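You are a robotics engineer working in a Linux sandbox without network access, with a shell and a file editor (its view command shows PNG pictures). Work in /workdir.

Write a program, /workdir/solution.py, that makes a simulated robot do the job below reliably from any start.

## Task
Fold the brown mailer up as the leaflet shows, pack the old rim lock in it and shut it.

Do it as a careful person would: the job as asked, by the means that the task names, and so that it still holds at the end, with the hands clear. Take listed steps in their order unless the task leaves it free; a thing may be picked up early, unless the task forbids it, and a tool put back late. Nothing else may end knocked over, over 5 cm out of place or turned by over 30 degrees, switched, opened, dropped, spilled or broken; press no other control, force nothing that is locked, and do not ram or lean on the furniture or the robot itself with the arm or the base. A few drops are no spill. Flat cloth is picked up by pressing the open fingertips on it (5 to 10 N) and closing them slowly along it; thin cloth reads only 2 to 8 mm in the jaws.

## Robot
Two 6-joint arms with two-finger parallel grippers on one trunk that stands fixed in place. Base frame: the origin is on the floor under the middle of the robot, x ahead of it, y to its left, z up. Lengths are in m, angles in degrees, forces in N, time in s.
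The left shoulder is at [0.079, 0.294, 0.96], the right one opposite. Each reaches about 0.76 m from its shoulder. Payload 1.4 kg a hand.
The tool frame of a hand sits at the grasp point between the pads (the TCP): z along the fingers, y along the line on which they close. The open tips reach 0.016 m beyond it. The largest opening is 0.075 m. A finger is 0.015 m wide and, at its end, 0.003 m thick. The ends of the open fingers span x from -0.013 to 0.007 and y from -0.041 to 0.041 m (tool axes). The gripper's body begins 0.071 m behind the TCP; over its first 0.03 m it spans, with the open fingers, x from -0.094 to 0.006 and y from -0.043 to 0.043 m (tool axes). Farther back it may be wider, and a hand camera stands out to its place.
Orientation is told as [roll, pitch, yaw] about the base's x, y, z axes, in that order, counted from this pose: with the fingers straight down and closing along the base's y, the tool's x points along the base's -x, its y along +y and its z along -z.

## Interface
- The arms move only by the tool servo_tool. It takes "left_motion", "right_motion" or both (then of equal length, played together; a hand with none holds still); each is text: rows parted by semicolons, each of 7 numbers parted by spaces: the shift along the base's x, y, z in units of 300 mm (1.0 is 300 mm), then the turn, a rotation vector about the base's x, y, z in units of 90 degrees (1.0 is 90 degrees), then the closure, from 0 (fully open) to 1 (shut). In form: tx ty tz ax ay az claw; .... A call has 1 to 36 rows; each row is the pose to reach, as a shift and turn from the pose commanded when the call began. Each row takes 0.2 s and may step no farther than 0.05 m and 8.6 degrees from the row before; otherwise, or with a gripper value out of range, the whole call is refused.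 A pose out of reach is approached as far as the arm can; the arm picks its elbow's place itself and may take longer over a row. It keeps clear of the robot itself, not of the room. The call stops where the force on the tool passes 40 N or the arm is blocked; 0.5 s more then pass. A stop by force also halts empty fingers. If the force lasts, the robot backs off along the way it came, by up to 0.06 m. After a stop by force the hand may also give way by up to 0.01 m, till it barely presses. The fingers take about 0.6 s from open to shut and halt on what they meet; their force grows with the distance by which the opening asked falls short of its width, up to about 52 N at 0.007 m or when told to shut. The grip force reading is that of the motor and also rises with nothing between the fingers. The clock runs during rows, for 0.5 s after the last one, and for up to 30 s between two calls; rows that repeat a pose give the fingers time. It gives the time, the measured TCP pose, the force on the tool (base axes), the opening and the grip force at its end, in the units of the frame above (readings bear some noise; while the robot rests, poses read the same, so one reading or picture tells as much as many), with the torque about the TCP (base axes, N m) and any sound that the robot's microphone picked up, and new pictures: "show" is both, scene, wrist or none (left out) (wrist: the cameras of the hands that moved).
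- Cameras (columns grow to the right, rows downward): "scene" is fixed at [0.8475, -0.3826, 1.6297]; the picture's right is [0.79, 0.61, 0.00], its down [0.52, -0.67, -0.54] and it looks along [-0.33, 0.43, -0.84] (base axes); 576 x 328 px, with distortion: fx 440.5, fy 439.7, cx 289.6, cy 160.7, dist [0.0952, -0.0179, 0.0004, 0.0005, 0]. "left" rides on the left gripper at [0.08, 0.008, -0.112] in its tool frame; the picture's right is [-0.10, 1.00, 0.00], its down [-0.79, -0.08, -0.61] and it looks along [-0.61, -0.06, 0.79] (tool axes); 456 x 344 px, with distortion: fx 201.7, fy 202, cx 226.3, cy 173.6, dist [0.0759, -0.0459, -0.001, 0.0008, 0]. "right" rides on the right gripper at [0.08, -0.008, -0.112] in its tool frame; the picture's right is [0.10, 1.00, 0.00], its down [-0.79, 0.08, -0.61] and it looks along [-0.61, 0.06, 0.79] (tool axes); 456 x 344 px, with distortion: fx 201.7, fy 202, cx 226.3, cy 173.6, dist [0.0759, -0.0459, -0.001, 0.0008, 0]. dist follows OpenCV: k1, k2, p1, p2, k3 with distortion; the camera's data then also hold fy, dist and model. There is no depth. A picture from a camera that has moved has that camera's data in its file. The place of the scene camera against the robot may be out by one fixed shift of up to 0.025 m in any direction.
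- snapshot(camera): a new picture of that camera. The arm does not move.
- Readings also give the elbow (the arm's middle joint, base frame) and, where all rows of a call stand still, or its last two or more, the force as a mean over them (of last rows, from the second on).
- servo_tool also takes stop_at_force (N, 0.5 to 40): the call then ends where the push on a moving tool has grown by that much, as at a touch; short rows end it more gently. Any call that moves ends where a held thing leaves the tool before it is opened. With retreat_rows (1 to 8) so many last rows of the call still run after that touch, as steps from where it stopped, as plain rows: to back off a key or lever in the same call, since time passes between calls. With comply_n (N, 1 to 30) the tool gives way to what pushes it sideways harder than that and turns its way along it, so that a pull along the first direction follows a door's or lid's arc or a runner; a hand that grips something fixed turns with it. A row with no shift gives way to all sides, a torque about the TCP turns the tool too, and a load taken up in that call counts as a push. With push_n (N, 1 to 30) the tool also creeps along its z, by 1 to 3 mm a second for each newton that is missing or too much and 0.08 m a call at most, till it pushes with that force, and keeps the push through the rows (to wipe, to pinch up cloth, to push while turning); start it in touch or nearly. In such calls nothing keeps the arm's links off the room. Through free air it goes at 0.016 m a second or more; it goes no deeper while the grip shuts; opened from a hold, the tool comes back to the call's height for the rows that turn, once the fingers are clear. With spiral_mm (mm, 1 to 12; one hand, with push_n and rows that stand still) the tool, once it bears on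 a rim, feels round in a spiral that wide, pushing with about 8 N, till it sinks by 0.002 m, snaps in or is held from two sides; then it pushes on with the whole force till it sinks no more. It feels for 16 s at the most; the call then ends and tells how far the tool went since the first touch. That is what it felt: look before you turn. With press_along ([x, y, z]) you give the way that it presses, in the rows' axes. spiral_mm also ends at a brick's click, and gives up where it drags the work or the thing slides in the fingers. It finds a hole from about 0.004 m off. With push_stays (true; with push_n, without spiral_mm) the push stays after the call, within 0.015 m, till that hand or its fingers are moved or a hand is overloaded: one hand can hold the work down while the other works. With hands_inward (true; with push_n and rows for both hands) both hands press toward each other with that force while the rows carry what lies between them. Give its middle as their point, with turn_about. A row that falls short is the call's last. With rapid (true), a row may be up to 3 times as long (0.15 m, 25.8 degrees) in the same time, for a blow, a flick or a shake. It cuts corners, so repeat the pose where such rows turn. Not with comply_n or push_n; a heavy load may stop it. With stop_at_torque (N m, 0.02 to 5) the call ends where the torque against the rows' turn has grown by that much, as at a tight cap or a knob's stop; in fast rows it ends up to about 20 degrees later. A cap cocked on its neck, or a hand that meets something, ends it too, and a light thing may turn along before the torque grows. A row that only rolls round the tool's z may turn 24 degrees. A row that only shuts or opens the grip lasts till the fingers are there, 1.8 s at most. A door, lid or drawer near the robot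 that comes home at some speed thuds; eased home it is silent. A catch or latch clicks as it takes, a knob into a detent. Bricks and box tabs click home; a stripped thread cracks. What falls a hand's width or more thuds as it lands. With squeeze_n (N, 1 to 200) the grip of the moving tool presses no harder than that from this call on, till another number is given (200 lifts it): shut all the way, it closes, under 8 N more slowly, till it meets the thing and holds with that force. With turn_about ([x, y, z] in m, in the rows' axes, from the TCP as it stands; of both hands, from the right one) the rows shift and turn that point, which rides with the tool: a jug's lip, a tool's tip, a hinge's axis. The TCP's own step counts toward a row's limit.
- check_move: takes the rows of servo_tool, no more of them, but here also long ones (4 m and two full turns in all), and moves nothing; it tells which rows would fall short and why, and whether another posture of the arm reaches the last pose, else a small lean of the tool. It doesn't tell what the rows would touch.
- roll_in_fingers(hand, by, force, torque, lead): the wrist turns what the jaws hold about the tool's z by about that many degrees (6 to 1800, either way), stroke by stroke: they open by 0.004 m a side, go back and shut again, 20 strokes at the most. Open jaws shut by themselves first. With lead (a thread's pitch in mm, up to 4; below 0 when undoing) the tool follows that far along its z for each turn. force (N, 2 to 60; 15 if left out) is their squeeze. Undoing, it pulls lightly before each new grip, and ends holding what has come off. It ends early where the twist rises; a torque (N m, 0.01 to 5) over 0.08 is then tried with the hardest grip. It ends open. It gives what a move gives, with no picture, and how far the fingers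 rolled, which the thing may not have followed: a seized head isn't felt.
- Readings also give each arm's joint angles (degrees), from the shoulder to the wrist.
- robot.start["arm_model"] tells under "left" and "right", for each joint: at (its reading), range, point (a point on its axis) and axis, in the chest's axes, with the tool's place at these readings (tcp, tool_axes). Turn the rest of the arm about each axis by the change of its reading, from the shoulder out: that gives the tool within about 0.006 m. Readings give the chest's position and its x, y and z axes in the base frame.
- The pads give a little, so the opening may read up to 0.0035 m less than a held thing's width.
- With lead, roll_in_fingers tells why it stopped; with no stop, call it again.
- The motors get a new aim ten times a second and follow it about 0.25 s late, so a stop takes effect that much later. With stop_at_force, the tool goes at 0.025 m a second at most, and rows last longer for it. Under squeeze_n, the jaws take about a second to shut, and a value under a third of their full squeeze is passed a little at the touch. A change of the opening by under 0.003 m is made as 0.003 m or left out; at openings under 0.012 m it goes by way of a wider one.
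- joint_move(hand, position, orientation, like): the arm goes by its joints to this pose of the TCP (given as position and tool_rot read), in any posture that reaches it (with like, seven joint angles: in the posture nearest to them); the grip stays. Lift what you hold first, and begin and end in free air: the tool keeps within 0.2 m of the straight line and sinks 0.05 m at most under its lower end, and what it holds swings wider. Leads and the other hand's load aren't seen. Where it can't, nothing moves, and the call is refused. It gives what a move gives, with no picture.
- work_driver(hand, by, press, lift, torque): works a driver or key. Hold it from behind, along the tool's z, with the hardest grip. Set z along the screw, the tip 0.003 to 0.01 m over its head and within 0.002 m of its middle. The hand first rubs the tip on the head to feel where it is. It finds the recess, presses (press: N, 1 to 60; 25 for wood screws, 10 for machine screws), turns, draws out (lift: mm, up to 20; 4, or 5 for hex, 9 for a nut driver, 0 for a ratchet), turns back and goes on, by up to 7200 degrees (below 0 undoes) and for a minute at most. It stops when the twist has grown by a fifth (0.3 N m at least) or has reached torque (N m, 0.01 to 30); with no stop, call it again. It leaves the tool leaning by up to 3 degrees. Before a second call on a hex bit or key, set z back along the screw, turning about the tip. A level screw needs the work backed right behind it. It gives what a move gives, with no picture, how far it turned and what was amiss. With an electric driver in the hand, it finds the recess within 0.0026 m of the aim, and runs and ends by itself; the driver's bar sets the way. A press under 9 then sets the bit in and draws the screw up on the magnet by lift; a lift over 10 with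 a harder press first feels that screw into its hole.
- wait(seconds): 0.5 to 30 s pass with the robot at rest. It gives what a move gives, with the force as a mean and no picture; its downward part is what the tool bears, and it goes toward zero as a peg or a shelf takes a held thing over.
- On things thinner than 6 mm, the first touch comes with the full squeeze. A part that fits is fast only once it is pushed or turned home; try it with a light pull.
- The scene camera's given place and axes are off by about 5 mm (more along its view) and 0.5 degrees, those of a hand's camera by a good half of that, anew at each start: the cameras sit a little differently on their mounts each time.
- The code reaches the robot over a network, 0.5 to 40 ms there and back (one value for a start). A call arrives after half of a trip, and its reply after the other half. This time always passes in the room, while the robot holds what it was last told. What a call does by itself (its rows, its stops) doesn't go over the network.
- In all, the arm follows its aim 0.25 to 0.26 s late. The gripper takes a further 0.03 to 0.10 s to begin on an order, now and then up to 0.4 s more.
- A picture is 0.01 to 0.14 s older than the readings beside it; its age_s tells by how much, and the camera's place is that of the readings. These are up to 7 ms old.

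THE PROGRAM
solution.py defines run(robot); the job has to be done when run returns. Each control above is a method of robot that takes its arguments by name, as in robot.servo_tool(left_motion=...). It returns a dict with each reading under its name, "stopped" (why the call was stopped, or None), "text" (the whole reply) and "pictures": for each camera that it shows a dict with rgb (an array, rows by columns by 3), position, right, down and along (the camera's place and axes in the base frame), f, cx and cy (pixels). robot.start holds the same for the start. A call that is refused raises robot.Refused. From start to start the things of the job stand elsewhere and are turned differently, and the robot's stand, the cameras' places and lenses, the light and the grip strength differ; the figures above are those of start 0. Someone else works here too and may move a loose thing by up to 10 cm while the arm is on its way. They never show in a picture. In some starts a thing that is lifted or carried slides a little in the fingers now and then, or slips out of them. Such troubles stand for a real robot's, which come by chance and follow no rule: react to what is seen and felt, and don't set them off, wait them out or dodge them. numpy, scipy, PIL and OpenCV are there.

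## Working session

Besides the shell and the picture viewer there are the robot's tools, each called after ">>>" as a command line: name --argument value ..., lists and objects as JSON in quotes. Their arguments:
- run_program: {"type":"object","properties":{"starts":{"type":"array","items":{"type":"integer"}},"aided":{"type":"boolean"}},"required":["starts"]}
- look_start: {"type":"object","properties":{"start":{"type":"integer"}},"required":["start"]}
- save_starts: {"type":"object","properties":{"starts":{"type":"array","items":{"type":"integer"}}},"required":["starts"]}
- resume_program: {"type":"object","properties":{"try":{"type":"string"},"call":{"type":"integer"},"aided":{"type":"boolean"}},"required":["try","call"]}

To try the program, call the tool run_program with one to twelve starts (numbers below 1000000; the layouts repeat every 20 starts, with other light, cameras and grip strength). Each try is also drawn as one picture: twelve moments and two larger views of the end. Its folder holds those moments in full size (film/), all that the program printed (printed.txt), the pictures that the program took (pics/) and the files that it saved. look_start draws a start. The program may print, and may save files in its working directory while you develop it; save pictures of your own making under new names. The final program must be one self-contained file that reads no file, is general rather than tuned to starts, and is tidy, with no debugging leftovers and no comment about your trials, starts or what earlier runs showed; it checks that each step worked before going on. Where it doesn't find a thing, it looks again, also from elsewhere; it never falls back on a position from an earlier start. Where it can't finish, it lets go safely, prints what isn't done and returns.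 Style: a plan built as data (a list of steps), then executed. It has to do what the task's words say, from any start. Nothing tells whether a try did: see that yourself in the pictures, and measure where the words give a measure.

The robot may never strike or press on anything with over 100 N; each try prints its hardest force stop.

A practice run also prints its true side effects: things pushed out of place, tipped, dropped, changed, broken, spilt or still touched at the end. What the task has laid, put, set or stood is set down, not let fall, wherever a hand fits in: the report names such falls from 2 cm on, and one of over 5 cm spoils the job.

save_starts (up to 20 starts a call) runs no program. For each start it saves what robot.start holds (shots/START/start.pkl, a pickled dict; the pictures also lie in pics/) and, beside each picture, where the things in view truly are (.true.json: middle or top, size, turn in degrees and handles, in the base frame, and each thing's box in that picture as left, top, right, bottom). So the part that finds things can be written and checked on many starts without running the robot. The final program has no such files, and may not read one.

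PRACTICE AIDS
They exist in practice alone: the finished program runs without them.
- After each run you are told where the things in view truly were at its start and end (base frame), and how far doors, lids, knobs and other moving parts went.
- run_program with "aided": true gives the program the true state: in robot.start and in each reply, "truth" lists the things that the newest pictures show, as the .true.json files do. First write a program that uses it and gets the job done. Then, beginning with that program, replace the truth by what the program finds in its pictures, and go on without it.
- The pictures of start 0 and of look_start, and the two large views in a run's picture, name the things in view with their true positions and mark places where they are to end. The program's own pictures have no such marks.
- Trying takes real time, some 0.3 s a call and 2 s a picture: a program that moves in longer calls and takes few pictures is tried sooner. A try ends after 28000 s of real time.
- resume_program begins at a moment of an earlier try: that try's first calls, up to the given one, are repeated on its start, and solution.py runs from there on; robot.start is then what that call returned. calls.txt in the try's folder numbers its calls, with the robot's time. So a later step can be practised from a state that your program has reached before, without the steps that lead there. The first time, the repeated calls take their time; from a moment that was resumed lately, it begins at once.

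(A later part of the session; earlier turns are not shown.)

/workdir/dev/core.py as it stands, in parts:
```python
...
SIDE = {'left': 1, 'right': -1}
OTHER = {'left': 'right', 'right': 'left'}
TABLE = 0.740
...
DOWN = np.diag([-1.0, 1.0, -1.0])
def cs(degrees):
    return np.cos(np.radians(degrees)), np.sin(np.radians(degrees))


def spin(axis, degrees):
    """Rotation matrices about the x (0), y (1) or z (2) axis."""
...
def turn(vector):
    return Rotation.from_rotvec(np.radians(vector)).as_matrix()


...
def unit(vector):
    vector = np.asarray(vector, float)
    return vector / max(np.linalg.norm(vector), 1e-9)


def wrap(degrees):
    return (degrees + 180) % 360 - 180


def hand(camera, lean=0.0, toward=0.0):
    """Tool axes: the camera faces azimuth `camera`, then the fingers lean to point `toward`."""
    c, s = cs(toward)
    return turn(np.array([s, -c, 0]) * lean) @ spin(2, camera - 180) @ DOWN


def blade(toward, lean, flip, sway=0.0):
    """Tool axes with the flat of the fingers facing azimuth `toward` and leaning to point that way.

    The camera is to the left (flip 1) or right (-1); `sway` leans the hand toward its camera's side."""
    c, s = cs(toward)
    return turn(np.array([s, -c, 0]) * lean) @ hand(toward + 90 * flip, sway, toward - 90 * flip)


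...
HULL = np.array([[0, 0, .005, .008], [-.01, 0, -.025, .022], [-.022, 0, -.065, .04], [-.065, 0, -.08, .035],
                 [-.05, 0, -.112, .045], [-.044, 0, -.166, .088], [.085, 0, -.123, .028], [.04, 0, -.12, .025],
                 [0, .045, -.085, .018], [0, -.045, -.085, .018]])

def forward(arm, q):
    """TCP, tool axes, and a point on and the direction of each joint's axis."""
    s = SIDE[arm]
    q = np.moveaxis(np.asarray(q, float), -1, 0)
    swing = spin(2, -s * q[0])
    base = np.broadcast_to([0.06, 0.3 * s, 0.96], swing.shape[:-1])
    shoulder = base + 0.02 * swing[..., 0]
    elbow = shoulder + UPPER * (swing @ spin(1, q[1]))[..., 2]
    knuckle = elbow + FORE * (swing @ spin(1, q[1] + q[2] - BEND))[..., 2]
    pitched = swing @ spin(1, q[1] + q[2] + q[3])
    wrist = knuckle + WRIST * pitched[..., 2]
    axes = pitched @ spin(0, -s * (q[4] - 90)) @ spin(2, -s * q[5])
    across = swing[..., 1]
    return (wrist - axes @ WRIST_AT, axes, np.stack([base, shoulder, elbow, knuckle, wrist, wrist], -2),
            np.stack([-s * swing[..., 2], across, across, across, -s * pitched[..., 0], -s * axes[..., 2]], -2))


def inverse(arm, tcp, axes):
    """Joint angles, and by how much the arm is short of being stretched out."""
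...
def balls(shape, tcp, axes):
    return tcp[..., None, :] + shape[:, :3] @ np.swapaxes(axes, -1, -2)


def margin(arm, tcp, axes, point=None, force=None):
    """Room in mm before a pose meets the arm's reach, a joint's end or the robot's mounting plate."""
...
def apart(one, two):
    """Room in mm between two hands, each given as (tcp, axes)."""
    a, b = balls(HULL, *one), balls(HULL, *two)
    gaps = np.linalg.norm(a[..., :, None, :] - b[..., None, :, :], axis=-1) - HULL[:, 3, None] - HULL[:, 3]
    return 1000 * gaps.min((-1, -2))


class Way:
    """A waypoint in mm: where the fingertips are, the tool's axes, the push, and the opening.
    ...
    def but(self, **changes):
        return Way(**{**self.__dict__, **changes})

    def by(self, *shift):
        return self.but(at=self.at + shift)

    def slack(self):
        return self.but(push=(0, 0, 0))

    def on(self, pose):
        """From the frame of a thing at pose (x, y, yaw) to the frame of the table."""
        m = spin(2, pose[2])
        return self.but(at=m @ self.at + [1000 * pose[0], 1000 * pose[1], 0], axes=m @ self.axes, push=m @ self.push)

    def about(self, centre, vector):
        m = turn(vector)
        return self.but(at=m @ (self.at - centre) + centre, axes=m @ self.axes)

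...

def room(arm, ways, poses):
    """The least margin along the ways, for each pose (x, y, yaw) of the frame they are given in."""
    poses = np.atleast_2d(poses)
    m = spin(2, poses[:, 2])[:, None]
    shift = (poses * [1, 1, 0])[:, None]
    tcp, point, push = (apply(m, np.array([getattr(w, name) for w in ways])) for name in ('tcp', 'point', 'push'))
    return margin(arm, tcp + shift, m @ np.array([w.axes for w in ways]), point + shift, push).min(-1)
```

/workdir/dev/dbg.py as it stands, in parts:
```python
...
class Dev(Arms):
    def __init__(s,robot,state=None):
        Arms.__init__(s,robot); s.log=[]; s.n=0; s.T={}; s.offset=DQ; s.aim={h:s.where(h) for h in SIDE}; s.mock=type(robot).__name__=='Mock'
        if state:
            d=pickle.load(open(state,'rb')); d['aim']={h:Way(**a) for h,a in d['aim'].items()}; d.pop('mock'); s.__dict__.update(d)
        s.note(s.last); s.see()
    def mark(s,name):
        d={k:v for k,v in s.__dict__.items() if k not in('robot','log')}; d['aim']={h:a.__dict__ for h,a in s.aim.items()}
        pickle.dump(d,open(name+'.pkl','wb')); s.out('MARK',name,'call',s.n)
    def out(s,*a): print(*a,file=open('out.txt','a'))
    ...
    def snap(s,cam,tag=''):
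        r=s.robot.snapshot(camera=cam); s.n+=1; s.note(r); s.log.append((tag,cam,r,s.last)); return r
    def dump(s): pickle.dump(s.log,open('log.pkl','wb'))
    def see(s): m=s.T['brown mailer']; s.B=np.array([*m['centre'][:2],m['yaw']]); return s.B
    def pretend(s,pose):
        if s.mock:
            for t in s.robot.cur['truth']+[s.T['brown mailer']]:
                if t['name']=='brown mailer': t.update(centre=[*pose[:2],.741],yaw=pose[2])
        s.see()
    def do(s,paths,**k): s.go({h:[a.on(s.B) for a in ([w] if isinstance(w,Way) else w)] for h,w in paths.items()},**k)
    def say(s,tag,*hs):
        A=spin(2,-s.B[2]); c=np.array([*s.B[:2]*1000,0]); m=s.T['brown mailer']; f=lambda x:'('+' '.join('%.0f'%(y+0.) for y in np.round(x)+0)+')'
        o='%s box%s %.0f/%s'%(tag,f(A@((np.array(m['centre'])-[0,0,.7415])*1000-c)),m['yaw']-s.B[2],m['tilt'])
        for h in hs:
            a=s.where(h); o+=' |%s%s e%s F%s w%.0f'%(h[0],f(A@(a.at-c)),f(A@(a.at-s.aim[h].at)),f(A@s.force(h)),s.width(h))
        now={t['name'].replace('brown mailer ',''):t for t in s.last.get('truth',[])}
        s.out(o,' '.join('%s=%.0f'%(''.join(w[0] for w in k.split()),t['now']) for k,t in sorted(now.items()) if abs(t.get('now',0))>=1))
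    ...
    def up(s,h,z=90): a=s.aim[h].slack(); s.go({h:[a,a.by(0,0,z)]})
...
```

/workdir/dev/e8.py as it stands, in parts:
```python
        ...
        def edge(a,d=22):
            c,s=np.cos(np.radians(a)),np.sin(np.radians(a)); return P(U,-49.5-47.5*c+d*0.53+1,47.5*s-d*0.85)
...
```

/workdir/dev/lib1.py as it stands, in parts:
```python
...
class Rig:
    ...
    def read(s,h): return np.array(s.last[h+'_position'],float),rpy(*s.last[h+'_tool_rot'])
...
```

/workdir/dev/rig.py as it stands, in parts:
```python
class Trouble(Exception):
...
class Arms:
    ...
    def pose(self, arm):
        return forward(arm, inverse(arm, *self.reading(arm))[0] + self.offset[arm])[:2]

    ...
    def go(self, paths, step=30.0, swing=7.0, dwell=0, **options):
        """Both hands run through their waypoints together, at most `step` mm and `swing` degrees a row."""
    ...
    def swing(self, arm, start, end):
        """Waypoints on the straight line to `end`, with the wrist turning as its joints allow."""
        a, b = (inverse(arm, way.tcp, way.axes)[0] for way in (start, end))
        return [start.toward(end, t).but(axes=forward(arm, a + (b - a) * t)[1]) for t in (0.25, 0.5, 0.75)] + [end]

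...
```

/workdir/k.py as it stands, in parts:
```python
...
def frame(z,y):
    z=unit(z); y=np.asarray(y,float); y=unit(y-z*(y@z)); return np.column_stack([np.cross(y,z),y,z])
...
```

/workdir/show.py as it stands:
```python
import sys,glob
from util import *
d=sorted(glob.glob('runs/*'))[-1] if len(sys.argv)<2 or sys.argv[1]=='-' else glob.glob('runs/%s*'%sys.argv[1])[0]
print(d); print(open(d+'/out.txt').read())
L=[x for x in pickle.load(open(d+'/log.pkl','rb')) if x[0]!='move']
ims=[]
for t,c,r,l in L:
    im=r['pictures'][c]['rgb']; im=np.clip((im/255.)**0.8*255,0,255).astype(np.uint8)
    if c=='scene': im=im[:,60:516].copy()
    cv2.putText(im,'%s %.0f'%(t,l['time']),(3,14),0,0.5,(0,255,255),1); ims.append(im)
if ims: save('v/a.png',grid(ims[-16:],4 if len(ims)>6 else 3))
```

View /workdir/v/a.png

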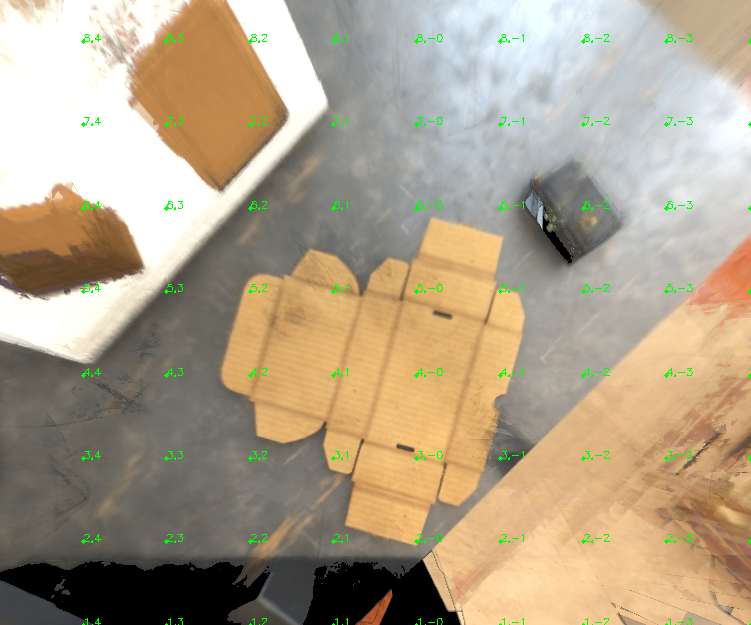

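```bash
cd /workdir; python3 - <<'E'
s=open('dev/core.py').read()
s=s.replace('''    def about(self, centre, vector):''','''    def mirror(self, x=1, y=1):
        m = np.diag([x, y, 1.0])
        return self.but(at=m @ self.at, axes=m @ self.axes @ np.diag([1.0, x * y, 1]), push=m @ self.push,
                        finger=self.finger * x * y)

    def about(self, centre, vector):''')
a=s.index('def room(')
s=s[:a]+'''class Block:
    """An upright box on the table that the hands and the mailer keep away from."""

    def __init__(self, pose, length, width, height):
        self.pose, self.half = np.array(pose, float), np.array([length / 2, width / 2, height])

    def distance(self, points):
        local = (points - [*self.pose[:2], TABLE]) @ spin(2, self.pose[2])
        return np.linalg.norm(np.maximum(np.abs(local) - self.half, 0), axis=-1)


def placed(points, poses):
    """Points (n, 3) in metres, seen from each of the poses (x, y, yaw)."""
    poses = np.atleast_2d(poses)
    return np.asarray(points) @ np.swapaxes(spin(2, poses[:, 2]), -1, -2) + (poses * [1, 1, 0])[:, None]


def room(arm, ways, poses, blocks=()):
    """The least margin along the ways, for each pose (x, y, yaw) of the frame they are given in."""
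    poses = np.atleast_2d(poses)
    tcp, point = (placed([getattr(way, name) for way in ways], poses) for name in ('tcp', 'point'))
    axes = spin(2, poses[:, 2])[:, None] @ np.array([way.axes for way in ways])
    least = margin(arm, tcp, axes, point, placed([way.push for way in ways], poses * [0, 0, 1]))
    for block in blocks:
        least = np.minimum(least, 1000 * (block.distance(balls(SOLID, tcp, axes)) - SOLID[:, 3]).min(-1))
    return least.min(-1)


def stack(ways):
    return np.array([way.tcp for way in ways]), np.array([way.axes for way in ways])


def limbs(arm, tcp, axes):
    """Balls along the arm, from the hand to the shoulder."""
    joints = forward(arm, inverse(arm, tcp, axes)[0])[2]
    along = [joints[..., k, :] * (1 - t) + joints[..., k - 1, :] * t for k in (3, 2) for t in (0, 0.25, 0.5, 0.75)]
    return np.concatenate([balls(HULL, tcp, axes), np.stack(along, -2)], -2)


def arms_apart(left, right):
    """Room in mm between the whole arms, each given as (tcp, axes) in the base frame."""
    radii = np.append(HULL[:, 3], [0.055] * 8)
    gaps = np.linalg.norm(limbs('left', *left)[..., None, :] - limbs('right', *right)[..., None, :, :], axis=-1)
    return 1000 * (gaps - radii[:, None] - radii).min((-1, -2))
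'''
s=s.replace('''

def forward(arm, q):''','''SOLID = HULL - [0, 0, 0, 0.04] * (HULL[:, 3:] > 0.08)


def forward(arm, q):''',1)
open('dev/core.py','w').write(s)
E
cat > dev/plan.py <<'E'


AMPLE = 25.0
ENOUGH = 10.0


def outline(*corners):
    """Points along a half outline in mm and along its mirror image, in metres."""
    half = np.concatenate([np.linspace(a, b, 2 + int(math.dist(a, b) / 40)) for a, b in zip(corners, corners[1:])])
    points = np.concatenate([half, half * [-1, 1]]) / 1000
    return np.column_stack([points, np.full(len(points), TABLE)])


BASE = outline((0, -49), (88, -49), (88, 49), (0, 49))
WHOLE = outline((0, -97), (110, -97), (193, -45), (193, 45), (131, 80), (116, 173), (73, 236), (0, 236))
WALLED = outline((0, -60), (131, -60), (193, -45), (193, 45), (131, 60), (0, 60))


class Option:
    """One way for a hand to do its part: waypoints in the mailer's frame, and how much less it is liked."""

    def __init__(self, ways, cost=0.0):
        self.ways, self.cost = ways, cost
        picks = np.unique(np.linspace(0, len(ways) - 1, 9).round().astype(int))
        self.keys = [ways[k] for k in picks]

    def mirror(self, x=1, y=1):
        return Option([way.mirror(x, y) for way in self.ways], self.cost)


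class Planner:
    """Finds where the mailer must lie, and which hand does what, for a step to be within reach."""

    def __init__(self, edge, blocks):
        self.edge, self.blocks = edge, blocks

    def inside(self, points):
        """How far points lie from the table's edge, in mm."""
        return 1000 * (points[..., :2] @ self.edge[:2] - self.edge[2])

    def free(self, poses, shape):
        points = placed(shape, poses)
        gaps = [block.distance(points).min(-1) for block in self.blocks] + [points[..., 0].min(-1) - 0.13]
        return 1000 * np.min(gaps, 0)

    def stations(self, shape):
        poses = np.array(list(itertools.product(np.arange(0.25, 0.6, 0.025), np.arange(-0.25, 0.46, 0.025),
                                                range(-180, 180, 15))))
        return poses[(self.inside(placed(BASE, poses)).min(-1) > 5) & (self.free(poses, shape) > 20)]

    def margins(self, arm, options, poses):
        near = np.hypot(poses[:, 0] - 0.06, poses[:, 1] - 0.3 * SIDE[arm]) < 0.8
        margins = np.full((len(options), len(poses)), -99.0)
        if near.any():
            margins[:, near] = [room(arm, option.keys, poses[near], self.blocks) for option in options]
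        return margins

    def rank(self, work, hold, poses):
        """For each pose the best (score, margin, working arm, its option, the other arm's option)."""
        clear = np.array([[apart(stack(a.keys), stack(b.ways[-1:])).min() + 10 for b in hold] for a in work])
        cost = np.add.outer([a.cost for a in work], [b.cost for b in hold])
        best = np.full((len(poses), 5), -999.0)
        for side, arm in enumerate(SIDE):
            one, two = self.margins(arm, work, poses), self.margins(OTHER[arm], hold, poses)
            for i, j in itertools.product(range(len(work)), range(len(hold))):
                least = np.minimum(np.minimum(one[i], two[j]), min(clear[i, j], AMPLE))
                some = np.flatnonzero((least - cost[i, j] > best[:, 0]) & (least > -30))
                if len(some):
                    ends = [(placed(tcp, poses[some]), spin(2, poses[some, 2])[:, None] @ axes)
                            for tcp, axes in (stack(work[i].keys[::2]), stack(hold[j].ways[-1:]))]
                    least = np.minimum(least[some], arms_apart(*ends[::SIDE[arm]]).min(-1) + 10)
                    rows = np.column_stack([least - cost[i, j], least, np.tile([side, i, j], (len(some), 1))])
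                    better = rows[:, 0] > best[some, 0]
                    best[some[better]] = rows[better]
        return best
E
cat > dev/moves.py <<'E'


CARD = 2.9
FLIPS = (1, -1)
FRONT, BACK = -49.5, 49.5


def lifted(way, by=70):
    return way.slack().by(0, 0, by)


def lift_edge(u, hinge, radius, angles, axes):
    """The flat of the fingers carries the free edge of a panel up, as it turns about a crease along u."""
    ways = []
    for angle in angles:
        c, s = cs(angle)
        force = 190 / radius
        ways.append(Way((u, hinge - radius * c + 13, radius * s - 18), axes, (0, force * s, force * c)))
    return ways


def push_round(u, hinge, stages, axes, moment=190):
    """The fingertips push a panel round a crease along u, at each angle and radius of the stages."""
    ways = []
    for angle, radius in stages:
        c, s = cs(angle)
        force = moment / radius
        ways.append(Way((u, hinge - radius * c - 4 * s, radius * s - 4 * c + 1.5), axes, (0, force * s, force * c)))
    return ways


def press(u, v, force, leans=(0, 20, 40), towards=range(0, 360, 45)):
    """Ways to pin the card to the table with the fingertips."""
    options = []
    for lean, toward, camera in itertools.product(leans, towards, range(0, 360, 45)):
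        way = Way((u, v, 3), hand(camera, lean, toward))
        if (lean or not toward) and (balls(SOLID, way.tcp, way.axes)[2:, 2] - SOLID[2:, 3]).min() > TABLE + 0.012:
            options.append(Option([lifted(way, 90), lifted(way, 12), way, way.but(push=(0, 0, -force))], lean / 10))
    return options


def press_from_side(u, v, force):
    ways = [Way((u, v, 3), blade(180, 48, flip, sway)) for flip in FLIPS for sway in (22, 0)]
    return [Option([lifted(way, 90), lifted(way, 12), way, way.but(push=(0, 0, -force))]) for way in ways]


def pinch(places, angle, sways=(0, 20, -20, 40, -40), force=0):
    """Ways to take the front wall, standing at `angle`, between the fingers."""
    c, s = cs(angle)
    options = []
    for u, flip, sway in itertools.product(places, FLIPS, sways):
        way = Way((u, FRONT - 16 * c, 1.5 + 16 * s), blade(90, 90 - angle, flip, sway), gap=36)
        options.append(Option([way.by(0, -70 * c, 70 * s), way, way.but(gap=0, push=(0, 0, -force))], abs(sway - 10) / 10))
    return options


def back_wall(u):
    options = []
    for lean, flip, sway in itertools.product((45, 25), FLIPS, (10, 30, -15)):
        axes = blade(90, lean, flip, sway)
        ways = [Way((u, -265, 110), axes), Way((u, -260, 25), axes)] + lift_edge(u, FRONT, 185, (18, 32, 47, 62), axes)
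        ways += push_round(u, FRONT, ((80, 165), (98, 150), (114, 110), (128, 65), (140, 43), (155, 40)), axes)
        ways += [ways[-3].slack().by(0, -8, 8), Way((u, -60, 75), axes), Way((u, -115, 110), axes), Way((u, -135, 210), axes)]
        options.append(Option(ways, (45 - lean) / 10 + abs(sway - 10) / 20).mirror(y=-1))
    return options
E
cat >> dev/dbg.py <<'E'
    def setup(s):
        l=s.T['old rim lock']; s.P=Planner(np.array([.7071,.7071,.172*.7071]),[Block((.630,.321,-42.5),.42,.193,.265),Block((*l['centre'][:2],l['yaw']),.105,.056,.02)])
    def pick(s,work,hold):
        r=s.P.rank(work,hold,s.B[None])[0]; h=list(SIDE)[int(r[2])] if r[0]>-999 else None
        s.out('plan',h,r.round(),s.B.round(3)); return (r[1],h,work[int(r[3])].ways,hold[int(r[4])].ways) if h else (-99,None,None,None)
    def station(s,work,hold,shape,angle):
        s.see(); r=s.pick(work,hold)
        if r[0]>=ENOUGH: return r[1:]
        poses=s.P.stations(shape); R=s.P.rank(work,hold,poses)
        sc=R[:,0]-np.linalg.norm(poses[:,:2]-s.B[:2],axis=1)*30-abs(wrap(poses[:,2]-s.B[2]))/15
        s.out('plan poses',len(poses),(R[:,1]>ENOUGH).sum())
        for k in np.argsort(-sc)[:60]:
            if s.carry(poses[k],shape,angle): break
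        s.see(); r=s.pick(work,hold)
        if r[0]<0: raise Trouble('REACH no station')
        return r[1:]
    def carry(s,goal,shape,angle):
        goal=np.array([*goal[:2],s.B[2]+wrap(goal[2]-s.B[2])]); n=2+int(abs(goal[2]-s.B[2])/15); route=np.linspace(s.B,goal,n)
        if s.P.free(route[1:],shape).min()<5: return False
        O=pinch((35,-35,60,-60),angle); m,h,k=max((min(s.P.margins(h,[o],route).min(),AMPLE)-o.cost,h,k) for h in SIDE for k,o in enumerate(O))
        if m<5: return False
        s.out('plan carry',h,round(m),k,goal.round(3)); L=O[k].ways; s.enter(h,L[0]); s.do({h:L[1]},step=20); s.do({h:L[2]},squeeze_n=25,dwell=2)
        a=L[2].by(0,0,4); s.go({h:[a.on(p) for p in route]+[L[2].on(goal)]},step=20); s.B=goal; s.say('carried',h); s.do({h:L[1]},dwell=2,squeeze_n=200); s.do({h:L[0]}); s.leave(h); s.pretend(goal); return True
    def enter(s,h,a,z=215):
        a=a.on(s.B); b=a.by(0,0,max(0,z-a.at[2]))
        while room(h,[b],(0,0,0))[0]<0 and b.at[2]>a.at[2]+1: b=b.by(0,0,-min(20,b.at[2]-a.at[2]))
        s.go({h:s.swing(h,s.aim[h],b)+[a]},step=40)
    def leave(s,h,z=215):
        a=s.aim[h].slack(); b=a.by(0,0,max(0,z-a.at[2]))
        while room(h,[b],(0,0,0))[0]<0 and b.at[2]>a.at[2]+1: b=b.by(0,0,-min(20,b.at[2]-a.at[2]))
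        s.go({h:[a,b]+s.swing(h,b,Way((300,360*SIDE[h],230),DOWN,gap=a.gap))},step=40)
    def stroke(s,h,L,tag,H=None,step=15):
        o=OTHER[h]; H=H or s.aim[o]; A=spin(2,s.B[2])
        for a in L:
            s.go({h:a.on(s.B),o:H.but(push=H.push-A@a.push*[.6,.6,0])},step=step); s.say(tag,h)
E
cat > mk.sh <<'E'
#!/bin/bash
cd /workdir; cat dev/core.py dev/rig.py dev/plan.py dev/moves.py dev/dbg.py dev/$1.py > solution.py
E
cat > dev/e14.py <<'E'
def under(u,flip,sway):
    R=blade(90,45,flip,sway); return R,[Way((u,-118,60),R),Way((u,-114,-18),R),Way((u,-88,-20),R)]
def prebend(u):
    O=[]
    for flip,sway in itertools.product(FLIPS,(10,25,-10,-25,35,-35,45)):
        R,L=under(u,flip,sway); up=lift_edge(u,BACK,146.5,(10,20,31,42),R)
        O.append(Option(L+up+[a.slack().by(0,-3,0) for a in up[2::-1]]+[L[0].but(at=(u,-118,15)),L[0]],abs(sway-10)/20))
    return O
def front(u):
    O=[]
    for flip,sway in itertools.product(FLIPS,(10,25,-10,-25,35,-35,45)):
        R,L=under(u,flip,sway); L[1]=L[1].by(0,0,0); P=push_round(u,FRONT,[(a,35) for a in (60,80,100,120,140,160)],R)
        O.append(Option(L+lift_edge(u,FRONT,47.5,(10,25,40),R)+P+[Way((u,-15,8),R,(0,0,-9))]+[P[k].slack().by(*unit(P[k].push)*-8) for k in (-1,-3,-5)]+[Way((u,-100,70),R)],abs(sway-10)/20))
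    return O
def hold(g,o,H): g.enter(o,H[0]); g.do({o:H[1]}); g.do({o:H[2:]},step=8)
def run(robot):
    g=Dev(robot,'/workdir/runs/031_start3/m1.pkl'); g.setup()
    try:
        m,h,L,H=g.pick(prebend(40),press(30,64,8)); o=OTHER[h]
        hold(g,o,H); g.enter(h,L[0]); g.do({h:L[1:3]}); g.stroke(h,L[3:],'pre'); g.do({o:[H[2],H[0]]}); g.say('free'); g.snap('scene'); g.see()
        m,h,L,H=g.pick(front(40),press(30,16,20)); o=OTHER[h]
        hold(g,o,H); g.enter(h,L[0],60); g.do({h:L[1:3]}); g.stroke(h,L[3:],'f',step=10); g.do({o:[H[2],H[0]]}); g.leave(h); g.leave(o); g.say('free'); g.snap('scene'); g.mark('m2')
        h,L,H=g.station(back_wall(50)+back_wall(-50),press_from_side(58,-22,16),WHOLE,80); o=OTHER[h]
        hold(g,o,H); g.enter(h,L[0]); g.do({h:L[1]}); g.stroke(h,L[2:],'b'); g.do({o:[H[2],H[0]]}); g.leave(h); g.leave(o); g.say('free'); g.snap('scene'); g.mark('m3')
    except Trouble as e: g.out(e)
    finally: g.dump()
E
sed -i 's/back_wall(50)+back_wall(-50)/back_wall(50)/' dev/e14.py
sed -i "s/if k not in('robot','log')/if k not in('robot','log','P')/" dev/dbg.py
./mk.sh e14; time python3 mock.py 3 runs/031_start3/m1.pkl
```

```text
plan right [23. 25.  1.  5.  6.] [  0.347  -0.077 -43.   ]
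plan right [21. 25.  1.  5. 10.] [  0.347  -0.077 -43.   ]
plan left [-3. -0.  0.  7.  0.] [  0.347  -0.077 -43.   ]
plan poses 1128 79
plan carry right 24 20 [  0.325  -0.075 -45.   ]
plan left [10. 13.  0.  7.  0.] [  0.325  -0.075 -45.   ]
 t=134
real	0m2.434s
user	0m2.510s
sys	0m0.088s
```

>>> resume_program --try "031_start3" --call 10 --aided true

```text
start 3: the program ran to its end; ended at 142 s after 69 calls; force stops 0; side effects: none; picture: runs/035_start3/film.png
truly, at the start (base frame, m): brown mailer middle [0.392, -0.008, 0.741], turned -16.0 degrees; old rim lock middle [0.588, -0.172, 0.75], turned 35.0 degrees; brown mailer inside top [0.393, -0.004, 0.743], turned -16.0 degrees; brown mailer front wall middle [0.373, -0.078, 0.741], turned to 0.0 degrees (shut 90.0, open 0.0); brown mailer left back ear middle [0.31, 0.09, 0.741], turned to 0.0 degrees (shut 90.0, open 0.0); brown mailer left inner wall middle [0.232, 0.037, 0.741], turned to 0.0 degrees (shut 90.0, open 0.0); brown mailer left wall top middle [0.258, 0.03, 0.741], turned to -0.0 degrees (shut 90.0, open 0.0); brown mailer left outer wall middle [0.284, 0.023, 0.741], turned to -0.0 degrees (shut 90.0, open 0.0); brown mailer left front ear middle [0.271, -0.048, 0.741], turned to -0.0 degrees (shut 90.0, open 0.0); brown mailer right front ear middle [0.475, -0.106, 0.741], turned to -0.0 degrees (shut 90.0, open 0.0); brown mailer left lid wing middle [0.341, 0.159, 0.741], turned to 0.0 degrees (shut 90.0, open 0.0); brown mailer back wall middle [0.412, 0.063, 0.741], turned to -0.0 degrees (shut 90.0, open 0.0); brown mailer lid middle [0.432, 0.132, 0.741], turned to -0.0 degrees (shut 90.0, open 0.0); brown mailer right outer wall middle [0.501,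 -0.038, 0.741], turned to -0.0 degrees (shut 90.0, open 0.0); brown mailer right wall top middle [0.527, -0.045, 0.741], turned to 0.0 degrees (shut 90.0, open 0.0); brown mailer tuck flap middle [0.45, 0.198, 0.741], turned to -0.0 degrees (shut 90.0, open 0.0)
truly, at the end (base frame, m): brown mailer middle [0.325, -0.076, 0.741], turned -45.0 degrees; old rim lock middle [0.588, -0.172, 0.75], turned 35.0 degrees; brown mailer inside top [0.328, -0.073, 0.743], turned -45.0 degrees; brown mailer right front ear middle [0.357, -0.194, 0.761], turned to 0.9 degrees (shut 90.0, open 0.0); brown mailer right inner wall middle [0.442, -0.194, 0.742], turned to 0.1 degrees (shut 90.0, open 0.0); brown mailer front wall middle [0.282, -0.119, 0.762], turned to 60.5 degrees (shut 90.0, open 0.0); brown mailer right wall top middle [0.424, -0.175, 0.742], turned to -0.1 degrees (shut 90.0, open 0.0); brown mailer right outer wall middle [0.404, -0.156, 0.742], turned to 0.2 degrees (shut 90.0, open 0.0); brown mailer left lid wing middle [0.319, 0.05, 0.832], turned to 0.0 degrees (shut 90.0, open 0.0); brown mailer right lid wing middle [0.453, -0.081, 0.831], turned to -16.1 degrees (shut 90.0, open 0.0); brown mailer right back ear middle [0.441, -0.111, 0.762], turned to -1.2 degrees (shut 90.0, open 0.0); mailer leaflet middle [0.633, 0.319, 0.873], turned -43.0 degrees; brown mailer tuck flap middle [0.401, -0.002, 0.896], turned to 1.3 degrees (shut 90.0, open 0.0); brown mailer lid middle [0.384, -0.018, 0.831], turned to 1.2 degrees (shut 90.0, open 0.0); brown mailer left back ear middle [0.292, 0.04, 0.762], turned to -1.2 degrees (shut 90.0, open 0.0); brown mailer back wall middle [0.367, -0.035, 0.764], turned to 68.9 degrees (shut 90.0, open 0.0)
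truly, parts that move: brown mailer front wall turns from 90 (shut) to 0 (open) degrees: 0 at the start, -1.4 to 107.5 on the way, 60.5 at the end; brown mailer left back ear turns from 90 (shut) to 0 (open) degrees: 0 at the start, -3.6 to 0.3 on the way, -1.2 at the end; brown mailer left inner wall turns from 90 (shut) to 0 (open) degrees: 0 at the start, 0 to 0 on the way, 0 at the end; brown mailer left wall top turns from 90 (shut) to 0 (open) degrees: -0 at the start, -0 to -0 on the way, 0 at the end; brown mailer left outer wall turns from 90 (shut) to 0 (open) degrees: -0 at the start, -0 to 1.3 on the way, 0.1 at the end; brown mailer left front ear turns from 90 (shut) to 0 (open) degrees: -0 at the start, -0 to -0 on the way, 0 at the end; brown mailer right front ear turns from 90 (shut) to 0 (open) degrees: -0 at the start, -0 to 9 on the way, 0.9 at the end; brown mailer left lid wing turns from 90 (shut) to 0 (open) degrees: 0 at the start, 0 to 0 on the way, 0 at the end
```

```bash
cd /workdir; python3 show.py
```

```text
runs/035_start3
plan right [23. 25.  1.  5.  6.] [  0.347  -0.077 -43.   ]
pre box(-1 5 8) 1/10 |r(41 -89 7) e(1 -7 0) F(-4 5 -2) w0 bw=10 fw=3 low=1 rfe=3 row=1
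pre box(-1 7 16) 1/19 |r(40 -81 32) e(0 -6 0) F(-3 4 -1) w0 bw=19 fw=5 low=1 rfe=5 row=1
pre box(-2 12 25) 1/31 |r(40 -67 58) e(0 -4 1) F(-1 4 -1) w0 bw=31 fw=5 low=1 rfe=7 row=2
pre box(-2 18 33) 1/43 |r(40 -48 80) e(0 -1 0) F(0 2 0) w0 bw=42 fw=5 low=1 rfe=9 row=2
pre box(-1 13 26) 1/32 |r(40 -67 55) e(0 -1 -3) F(0 0 0) w0 bw=31 fw=4 low=1 rfe=7 row=2
pre box(-1 9 18) 1/22 |r(39 -80 29) e(-1 -2 -3) F(0 0 0) w0 bw=21 fw=2 rfe=4 row=2
pre box(0 6 13) 1/15 |r(40 -85 5) e(0 0 -2) F(0 0 0) w0 bw=15 fw=1 low=1 rfe=1 row=2
pre box(0 6 13) 1/15 |r(39 -119 16) e(-1 -1 1) F(0 1 0) w0 bw=15 fw=1 low=1 rfe=1 row=2
pre box(0 6 12) 1/15 |r(38 -119 60) e(-2 -1 0) F(0 0 0) w0 bw=15 fw=1 low=1 rfe=1 row=2
free box(-1 4 0) 1/0 bw=15 fw=1 rfe=1 row=1
plan right [21. 25.  1.  5. 10.] [  0.349  -0.073 -42.   ]
f box(0 1 -1) 0/0 |r(39 -94 -9) e(-1 -11 1) F(-5 8 -1) w0 bw=15 fw=10 rfe=3
f box(-1 2 -1) 1/0 |r(39 -90 1) e(-1 -10 -1) F(-4 8 0) w0 bw=15 fw=24 rfe=4
f box(-1 2 -1) 1/0 |r(39 -80 14) e(-1 -7 2) F(-3 7 -1) w0 bw=15 fw=44 rfe=6
f box(-1 2 -1) 1/0 |r(40 -69 28) e(0 2 -1) F(0 3 3) w0 bw=15 fw=66 rfe=9
f box(-1 2 -1) 1/0 |r(41 -60 32) e(1 0 -4) F(0 5 2) w0 bw=15 fw=80 rfe=1
f box(-1 2 -1) 1/0 |r(40 -49 32) e(0 -2 -5) F(0 6 0) w0 bw=15 fw=98 rfe=1
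f box(-1 2 -1) 1/0 |r(39 -45 29) e(-1 -9 -4) F(-2 9 -4) w0 bw=15 fw=107 rfe=1
f box(-1 2 -1) 1/0 |r(30 -48 17) e(-10 -23 -11) F(-2 11 -6) w0 bw=15 fw=108 rfe=1
f box(-1 2 -1) 1/0 |r(29 -49 14) e(-11 -31 -4) F(-3 14 -9) w0 bw=15 fw=108 rfe=1
f box(-1 2 -1) 1/0 |r(29 -49 12) e(-11 -34 4) F(-4 14 -14) w0 bw=15 fw=108 rfe=1
f box(-1 2 -1) 1/0 |r(29 -49 16) e(-11 -28 -9) F(-2 11 -2) w0 bw=15 fw=108 rfe=1
f box(-1 2 -1) 1/0 |r(34 -57 28) e(-6 -14 -9) F(0 5 1) w0 bw=15 fw=87 rfe=1
f box(-1 2 -1) 1/0 |r(39 -73 29) e(-1 -6 -5) F(0 2 1) w0 bw=15 fw=65 rfe=2
f box(-1 2 -1) 1/0 |r(40 -102 67) e(0 -2 -3) F(0 1 1) w0 bw=15 fw=61 rfe=2
free box(-1 2 0) 1/0 fw=61 rfe=2
MARK m2 call 49
plan left [-9. -6.  0.  7.  0.] [  0.35   -0.071 -41.   ]
plan poses 1128 79
plan carry right 24 20 [  0.325  -0.075 -45.   ]
carried box(3 1 8) -1/9 |r(59 -51 18) e(-1 1 0) F(0 -1 1) w2 bw=15 fw=70 rfe=1
plan left [ 9. 12.  0.  7.  0.] [  0.328  -0.075 -46.   ]
b box(0 -1 -1) 0/0 |l(50 225 42) e(0 12 2) F(2 -2 -2) w0 bw=17 fw=60
b box(0 -1 -1) 0/0 |l(50 207 83) e(0 13 3) F(1 -3 -1) w0 bw=27 fw=60 l=5
b box(0 -1 -1) 0/0 |l(51 175 122) e(1 12 5) F(1 -3 -2) w0 bw=38 fw=60 l=11 tf=3
b box(0 -1 -1) 0/0 |l(53 128 153) e(3 5 7) F(0 -2 0) w0 bw=54 fw=60 l=13 tf=4
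b box(0 -1 -1) 0/0 |l(52 84 162) e(2 2 -1) F(-1 -1 1) w0 bw=70 fw=60 l=12 tf=3
b box(0 -1 -1) 0/0 |l(51 31 153) e(1 -1 2) F(0 -1 0) w0 bw=91 fw=60 l=10 tf=2
b box(0 -1 -1) 0/0 |l(55 17 108) e(5 8 5) F(-1 -3 -1) w0 bw=104 fw=60 l=8 rlw=-23 tf=1
b box(0 -1 -1) 0/0 |l(55 9 66) e(5 -4 10) F(1 -2 -4) w0 bw=123 fw=60 l=5 rlw=-32 tf=1
b box(0 -1 -1) 0/0 |l(57 9 47) e(7 -10 15) F(1 -2 -7) w0 bw=134 fw=60 l=-2 rlw=-42 tf=1
b box(0 -1 -1) 0/0 |l(60 13 40) e(10 -2 18) F(2 -3 -9) w0 bw=136 fw=60 lbe=-4 l=-4 rbe=-4 rlw=-43 tf=1
b box(0 -1 -1) 0/0 |l(49 23 58) e(-1 2 -5) F(0 0 0) w0 bw=121 fw=60 lbe=-1 l=2 rbe=-1 rlw=-27 tf=1
b box(0 -1 -1) 0/0 |l(48 60 73) e(-2 0 -2) F(0 0 1) w0 bw=110 fw=60 lbe=-1 l=2 rbe=-1 rlw=-19 tf=1
b box(0 -1 -1) 0/0 |l(50 115 108) e(0 0 -2) F(0 0 0) w0 bw=110 fw=60 l=2 rbe=-1 rlw=-19 tf=1
b box(0 -1 -1) 0/0 |l(49 134 212) e(-1 -1 2) F(0 0 0) w0 bw=110 fw=60 l=2 rbe=-1 rlw=-19 tf=1
free box(-1 -3 -1) 1/0 bw=69 fw=60 lbe=-1 l=1 rbe=-1 rlw=-16 tf=1
MARK m3 call 79
```

```bash
cd /workdir; cat > dev/card.py <<'E'


# ---------------------------------------------------------------- the mailer, in mm: u along it, v toward the lid

CARD = 2.9
FRONT, BACK, END = -49.5, 49.5, 88.2


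def both(*half):
    return list(half) + [(-u, v) for u, v in half[::-1]]


def cut():
    """Each panel's parent, a point on its crease, the crease's direction, and its outline on the flat blank."""
    panels = {
        'base': (None, (0, 0), (0, 0), both((END, FRONT), (END, BACK))),
        'front': ('base', (0, FRONT), (-1, 0), both((85, FRONT), (85, -97), (10, -97), (7, -90), (2, -87))),
        'back': ('base', (0, BACK), (1, 0), both((85, BACK), (85, 97.6))),
        'lid': ('back', (0, 97.6), (1, 0), both((77, 97.6), (77, 193.1))),
        'tuck': ('lid', (0, 193.1), (1, 0), both((73, 193.1), (73, 222), (69, 232), (59, 236))),
    }
    ear = [(85, 52.5), (127, 52.5), (131, 56), (131, 80), (106, 94.5), (85, 96)]
    for side, s in (('left', -1), ('right', 1)):
        for name, parent, u, corners in (
                ('front ear', 'front', 85, [(u, -v) for u, v in ear]),
                ('back ear', 'back', 85, ear),
                ('outer', 'base', END, [(END, -50.5), (136.4, -50.5), (136.4, 50.5), (END, 50.5)]),
                ('top', side + ' outer', 136.4, [(136.4, -47), (143, -47), (143, 47), (136.4, 47)]),
                ('inner', side + ' top', 143, [(143, -46.5), (190, -44.5), (190, -9), (193, -8), (193, 8), (190, 9),
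                                               (190, 44.5), (143, 46.5)]),
                ('wing', 'lid', 77, [(77, 100), (86, 101.5), (96, 110), (106, 124), (116, 142), (116, 173), (77, 187)])):
            panels[f'{side} {name}'] = (parent, (s * u, 0), (0, -s), [(s * a, b) for a, b in corners])
    return panels


PANELS = cut()


def folded(angles):
    """The turn and shift that bring each panel from the flat blank to where these crease angles put it."""
    frames = {None: (np.eye(3), np.array([0, 0, CARD / 2]))}
    for name, (parent, point, axis, _) in PANELS.items():
        m, shift = frames[parent]
        own, point = turn(np.array([*axis, 0.0]) * angles.get(name, 0)), np.array([*point, 0.0])
        frames[name] = m @ own, shift + m @ (point - own @ point)
    return frames
E
sed -i '/^CARD = 2.9/d; /^FRONT, BACK = /d' dev/moves.py
cat > mk.sh <<'E'
#!/bin/bash
cd /workdir; cat dev/core.py dev/rig.py dev/card.py dev/plan.py dev/moves.py dev/dbg.py dev/$1.py > solution.py
E
cat > geo.py <<'E'
for f in ('core','rig','card','plan','moves'): exec(open('/workdir/dev/%s.py'%f).read())
def fill(poly,step=4):
    P=np.array(poly,np.float32); lo,hi=P.min(0),P.max(0)
    G=[(x,y) for x in np.arange(lo[0],hi[0]+1,step) for y in np.arange(lo[1],hi[1]+1,step) if cv2.pointPolygonTest(P,(float(x),float(y)),False)>=0]
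    E=np.concatenate([np.linspace(a,b,2+int(np.linalg.norm(a-b)/step)) for a,b in zip(P,np.roll(P,-1,0))])
    Q=np.concatenate([np.array(G).reshape(-1,2),E]); return np.column_stack([Q,np.zeros(len(Q))])
CL={k:fill(v[3]) for k,v in PANELS.items()}
def cloud(ang):
    F=folded(ang); return {k:CL[k]@F[k][0].T+F[k][1] for k in CL}
def boxd(p,lo,hi):
    c=(np.array(lo)+hi)/2; h=(np.array(hi)-lo)/2; q=abs(p-c)-h
    return np.linalg.norm(np.maximum(q,0),axis=-1)+np.minimum(q.max(-1),0)
def sdf(way,P):
    p=(P-(way.tcp-[0,0,TABLE])*1000)@way.axes; g=way.gap/2; D={}
    d=16-p[:,2]; q=np.stack([p[:,0]-6,(-5-d-p[:,0])*.707,-d,d-87,abs(abs(p[:,1])-g-2)-2],-1)
    D['finger']=np.linalg.norm(np.maximum(q,0),axis=-1)+np.minimum(q.max(-1),0)
    D['body']=boxd(p,(-94,-43,-101),(6,43,-71)); D['rack']=boxd(p,(-70,-60,-95),(-18,60,-75))
    D['motor']=boxd(p,(-85,-38,-215),(-4,38,-101)); D['cam']=np.minimum(np.linalg.norm(p-[85,0,-121],axis=1)-24,boxd(p,(0,-10,-135),(80,10,-112)))
    return D
def clear(way,ang,skip=(),show=12,table=True):
    out=[]
    C=cloud(ang)
    if table: C['TABLE']=np.array([(x,y,0) for x in np.arange(-200,201,8)+way.at[0] for y in np.arange(-200,201,8)+way.at[1]])
    for k,P in C.items():
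        for part,d in sdf(way,P).items():
            if d.min()<show and not(part=='finger' and (k in skip)): out.append((round(d.min()),k,part))
    return sorted(out)
def rep(tag,way,ang,**k): print(tag,' '.join('%s/%s:%d'%(b,c,a) for a,b,c in clear(way,ang,**k)[:6]))
E
python3 - <<'E'
exec(open('/workdir/geo.py').read())
for u,flip,sway in ((30,1,10),(30,-1,10),(30,1,22),(55,1,0),(55,1,22),(55,-1,22),(55,1,-15),(55,1,40)):
  for b in (120,143):
    rep('u%d f%d s%d b%d'%(u,flip,sway,b),Way((u,-18,3),blade(90,40,flip,sway)),{'front':80,'back':b},skip=('base','TABLE'),show=3)
print('front fold holder')
for lean,to,cam in ((0,0,0),(0,0,270),(20,270,0),(40,270,0),(20,270,270),(20,270,90),(40,180,270),(40,0,270),(20,225,315)):
    rep((lean,to,cam),Way((30,16,3),hand(cam,lean,to)),{'front':143,'back':15},skip=('base','TABLE'),show=10)
E
```

```text
u30 f1 s10 b120 front/finger:-1
u30 f1 s10 b143 tuck/motor:-18 tuck/body:-15 tuck/cam:-11 lid/body:-10 tuck/rack:-10 lid/rack:-2
u30 f-1 s10 b120 front/finger:-1
u30 f-1 s10 b143 tuck/motor:-18 tuck/body:-15 tuck/rack:-10 lid/body:-9 lid/rack:-2 front/finger:-1
u30 f1 s22 b120 front/finger:-1
u30 f1 s22 b143 tuck/motor:-20 tuck/body:-15 lid/body:-12 tuck/rack:-10 lid/rack:-2 front/finger:-1
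u55 f1 s0 b120 right front ear/finger:-2 front/finger:-1
u55 f1 s0 b143 tuck/cam:-15 tuck/body:-14 tuck/motor:-11 lid/body:-9 lid/rack:-4 right wing/body:-3
u55 f1 s22 b120 front/finger:-1 right front ear/finger:0
u55 f1 s22 b143 tuck/motor:-21 tuck/body:-15 lid/body:-13 tuck/rack:-10 lid/cam:-6 tuck/cam:-6
u55 f-1 s22 b120 front/finger:-1 right front ear/finger:0
u55 f-1 s22 b143 tuck/body:-15 tuck/motor:-12 lid/body:-10 tuck/rack:-10 right wing/body:-5 lid/rack:-3
u55 f1 s-15 b120 right front ear/finger:-2 front/finger:-1
u55 f1 s-15 b143 right wing/body:-5 tuck/cam:-5 lid/body:-4 right front ear/finger:-2 front/finger:-1 right wing/rack:0
u55 f1 s40 b120 left front ear/cam:-18 front/cam:-10 front/finger:-1
u55 f1 s40 b143 tuck/motor:-29 left front ear/cam:-18 lid/body:-15 tuck/body:-15 front/cam:-10 tuck/rack:-10
front fold holder
(0, 0, 0) 
(0, 0, 270) 
(20, 270, 0) 
(40, 270, 0) 
(20, 270, 270) 
(20, 270, 90) front/finger:9
(40, 180, 270) 
(40, 0, 270) 
(20, 225, 315) 
```

```bash
cd /workdir; python3 - <<'E'
s=open('dev/moves.py').read()
a=s.index('def press(');b=s.index('def pinch(')
s=s[:a]+'''def pin(way, force, cost):
    return Option([lifted(way, 90), lifted(way, 12), way, way.but(push=(0, 0, -force))], cost)


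def press(u, v, force, toward, leans, sways=(10, 30, -15)):
    """Ways to pin the card to the table with the fingertips, their flat lying along the creases."""
    return [pin(Way((u, v, 3), blade(toward, lean, flip, sway)), force, abs(sway - 10) / 20 + k)
            for k, lean in enumerate(leans) for flip in FLIPS for sway in sways]


'''+s[b:]
s=s.replace("((80, 165), (98, 150), (114, 110), (128, 65), (140, 43), (155, 40)), axes)","((80, 165), (95, 130), (108, 80), (120, 45), (135, 40)), axes)\n        ways += [Way((u, -18, 18), axes, (0, 5, -13))]")
s=s.replace("ways[-3].slack().by(0, -8, 8)","ways[-3].slack().by(0, -10, 8)")
open('dev/moves.py','w').write(s)
s=open('dev/e14.py').read()
s=s.replace("press(30,64,8)","press(30,64,8,270,(20,0,40))").replace("press(30,16,20)","press(30,16,20,270,(20,0,40))").replace("back_wall(50),press_from_side(58,-22,16)","back_wall(30),press(30,-18,18,90,(40,))")
s=s.replace("g.stroke(h,L[3:],'pre')","g.stroke(h,L[3:],None)").replace("g.stroke(h,L[3:],'f',step=10)","g.stroke(h,L[3:-4],None,step=10); g.say('f',h); g.stroke(h,L[-4:],None)")
open('dev/e14.py','w').write(s)
s=open('dev/dbg.py').read()
a=s.index('    def stroke(')
s=s[:a]+'''    def stroke(s,h,L,tag,H=None,step=15,share=.6):
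        o=OTHER[h]; H=H or s.H; A=spin(2,s.B[2])
        for part in ([[a] for a in L] if tag else [L]):
            s.go({h:[a.on(s.B) for a in part],o:[H.but(push=H.push-A@a.push*[share,share,0]) for a in part]},step=step)
            if tag: s.say(tag,h)
    def hold(s,o,H): s.enter(o,H[0]); s.do({o:H[1]}); s.do({o:H[2:]},step=8); s.H=s.aim[o]
'''
s=s.replace("if k not in('robot','log','P')}; d['aim']","if k not in('robot','log','P','H')}; d['H']=getattr(s,'H',s.aim['left']).__dict__; d['aim']").replace("d.pop('mock');","d.pop('mock'); d['H']=Way(**d['H']) if 'H' in d else None;")
open('dev/dbg.py','w').write(s)
E
sed -i '/^def hold(g/d; s/hold(g,o,H)/g.hold(o,H)/' dev/e14.py
./mk.sh e14; time python3 mock.py 3 runs/031_start3/m1.pkl
```

```text
plan right [23. 25.  1.  5.  3.] [  0.347  -0.077 -43.   ]
plan right [23. 25.  1.  5.  3.] [  0.347  -0.077 -43.   ]
plan left [-5. -0.  0.  7.  2.] [  0.347  -0.077 -43.   ]
plan poses 1128 229
plan carry right 24 20 [ 0.4  -0.05 15.  ]
plan left [23. 25.  0.  6.  0.] [ 0.4  -0.05 15.  ]
 t=113
real	0m2.408s
user	0m2.399s
sys	0m0.096s
```

>>> resume_program --try "031_start3" --call 10 --aided true

```text
start 3: the program ran to its end; ended at 120 s after 49 calls; force stops 0; side effects: none; picture: runs/036_start3/film.png
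truly, at the start (base frame, m): brown mailer middle [0.392, -0.008, 0.741], turned -16.0 degrees; old rim lock middle [0.588, -0.172, 0.75], turned 35.0 degrees; brown mailer inside top [0.393, -0.004, 0.743], turned -16.0 degrees; brown mailer front wall middle [0.373, -0.078, 0.741], turned to 0.0 degrees (shut 90.0, open 0.0); brown mailer left back ear middle [0.31, 0.09, 0.741], turned to 0.0 degrees (shut 90.0, open 0.0); brown mailer left inner wall middle [0.232, 0.037, 0.741], turned to 0.0 degrees (shut 90.0, open 0.0); brown mailer left wall top middle [0.258, 0.03, 0.741], turned to -0.0 degrees (shut 90.0, open 0.0); brown mailer left outer wall middle [0.284, 0.023, 0.741], turned to -0.0 degrees (shut 90.0, open 0.0); brown mailer left front ear middle [0.271, -0.048, 0.741], turned to -0.0 degrees (shut 90.0, open 0.0); brown mailer right front ear middle [0.475, -0.106, 0.741], turned to -0.0 degrees (shut 90.0, open 0.0); brown mailer left lid wing middle [0.341, 0.159, 0.741], turned to 0.0 degrees (shut 90.0, open 0.0); brown mailer back wall middle [0.412, 0.063, 0.741], turned to -0.0 degrees (shut 90.0, open 0.0); brown mailer lid middle [0.432, 0.132, 0.741], turned to -0.0 degrees (shut 90.0, open 0.0); brown mailer right outer wall middle [0.501, -0.038, 0.741], turned to -0.0 degrees (shut 90.0, open 0.0); brown mailer right wall top middle [0.527, -0.045, 0.741], turned to 0.0 degrees (shut 90.0, open 0.0); brown mailer tuck flap middle [0.45, 0.198, 0.741], turned to -0.0 degrees (shut 90.0, open 0.0)
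truly, at the end (base frame, m): brown mailer middle [0.401, -0.05, 0.741], turned 14.0 degrees; old rim lock middle [0.588, -0.172, 0.75], turned 35.0 degrees; brown mailer inside top [0.4, -0.046, 0.743], turned 14.0 degrees; brown mailer left front ear middle [0.314, -0.137, 0.76], turned to -4.4 degrees (shut 90.0, open 0.0); brown mailer tuck flap middle [0.377, 0.047, 0.898], turned to -1.2 degrees (shut 90.0, open 0.0); brown mailer front wall middle [0.416, -0.11, 0.762], turned to 57.7 degrees (shut 90.0, open 0.0); mailer leaflet middle [0.633, 0.319, 0.873], turned -43.0 degrees; brown mailer left inner wall middle [0.24, -0.091, 0.742], turned to -0.0 degrees (shut 90.0, open 0.0); brown mailer left wall top middle [0.266, -0.084, 0.742], turned to -0.0 degrees (shut 90.0, open 0.0); brown mailer lid middle [0.382, 0.026, 0.833], turned to -1.2 degrees (shut 90.0, open 0.0); brown mailer left outer wall middle [0.292, -0.078, 0.742], turned to 0.1 degrees (shut 90.0, open 0.0); brown mailer right lid wing middle [0.473, 0.049, 0.834], turned to 0.0 degrees (shut 90.0, open 0.0); brown mailer left lid wing middle [0.291, 0.003, 0.834], turned to 0.0 degrees (shut 90.0, open 0.0); brown mailer left back ear middle [0.284, -0.02, 0.762], turned to -6.2 degrees (shut 90.0, open 0.0); brown mailer right front ear middle [0.519, -0.083, 0.76], turned to -1.0 degrees (shut 90.0, open 0.0); brown mailer back wall middle [0.387, 0.005, 0.765], turned to 73.2 degrees (shut 90.0, open 0.0)
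truly, parts that move: brown mailer front wall turns from 90 (shut) to 0 (open) degrees: 0 at the start, -1.6 to 142.6 on the way, 57.7 at the end; brown mailer left back ear turns from 90 (shut) to 0 (open) degrees: 0 at the start, -6.2 to 0.1 on the way, -6.2 at the end; brown mailer left inner wall turns from 90 (shut) to 0 (open) degrees: 0 at the start, 0 to 0 on the way, -0 at the end; brown mailer left wall top turns from 90 (shut) to 0 (open) degrees: -0 at the start, -0 to -0 on the way, -0 at the end; brown mailer left outer wall turns from 90 (shut) to 0 (open) degrees: -0 at the start, -0 to 1.7 on the way, 0.1 at the end; brown mailer left front ear turns from 90 (shut) to 0 (open) degrees: -0 at the start, -17.2 to -0 on the way, -4.4 at the end; brown mailer right front ear turns from 90 (shut) to 0 (open) degrees: -0 at the start, -14.2 to 1.4 on the way, -1 at the end; brown mailer left lid wing turns from 90 (shut) to 0 (open) degrees: 0 at the start, 0 to 0 on the way, 0 at the end
```

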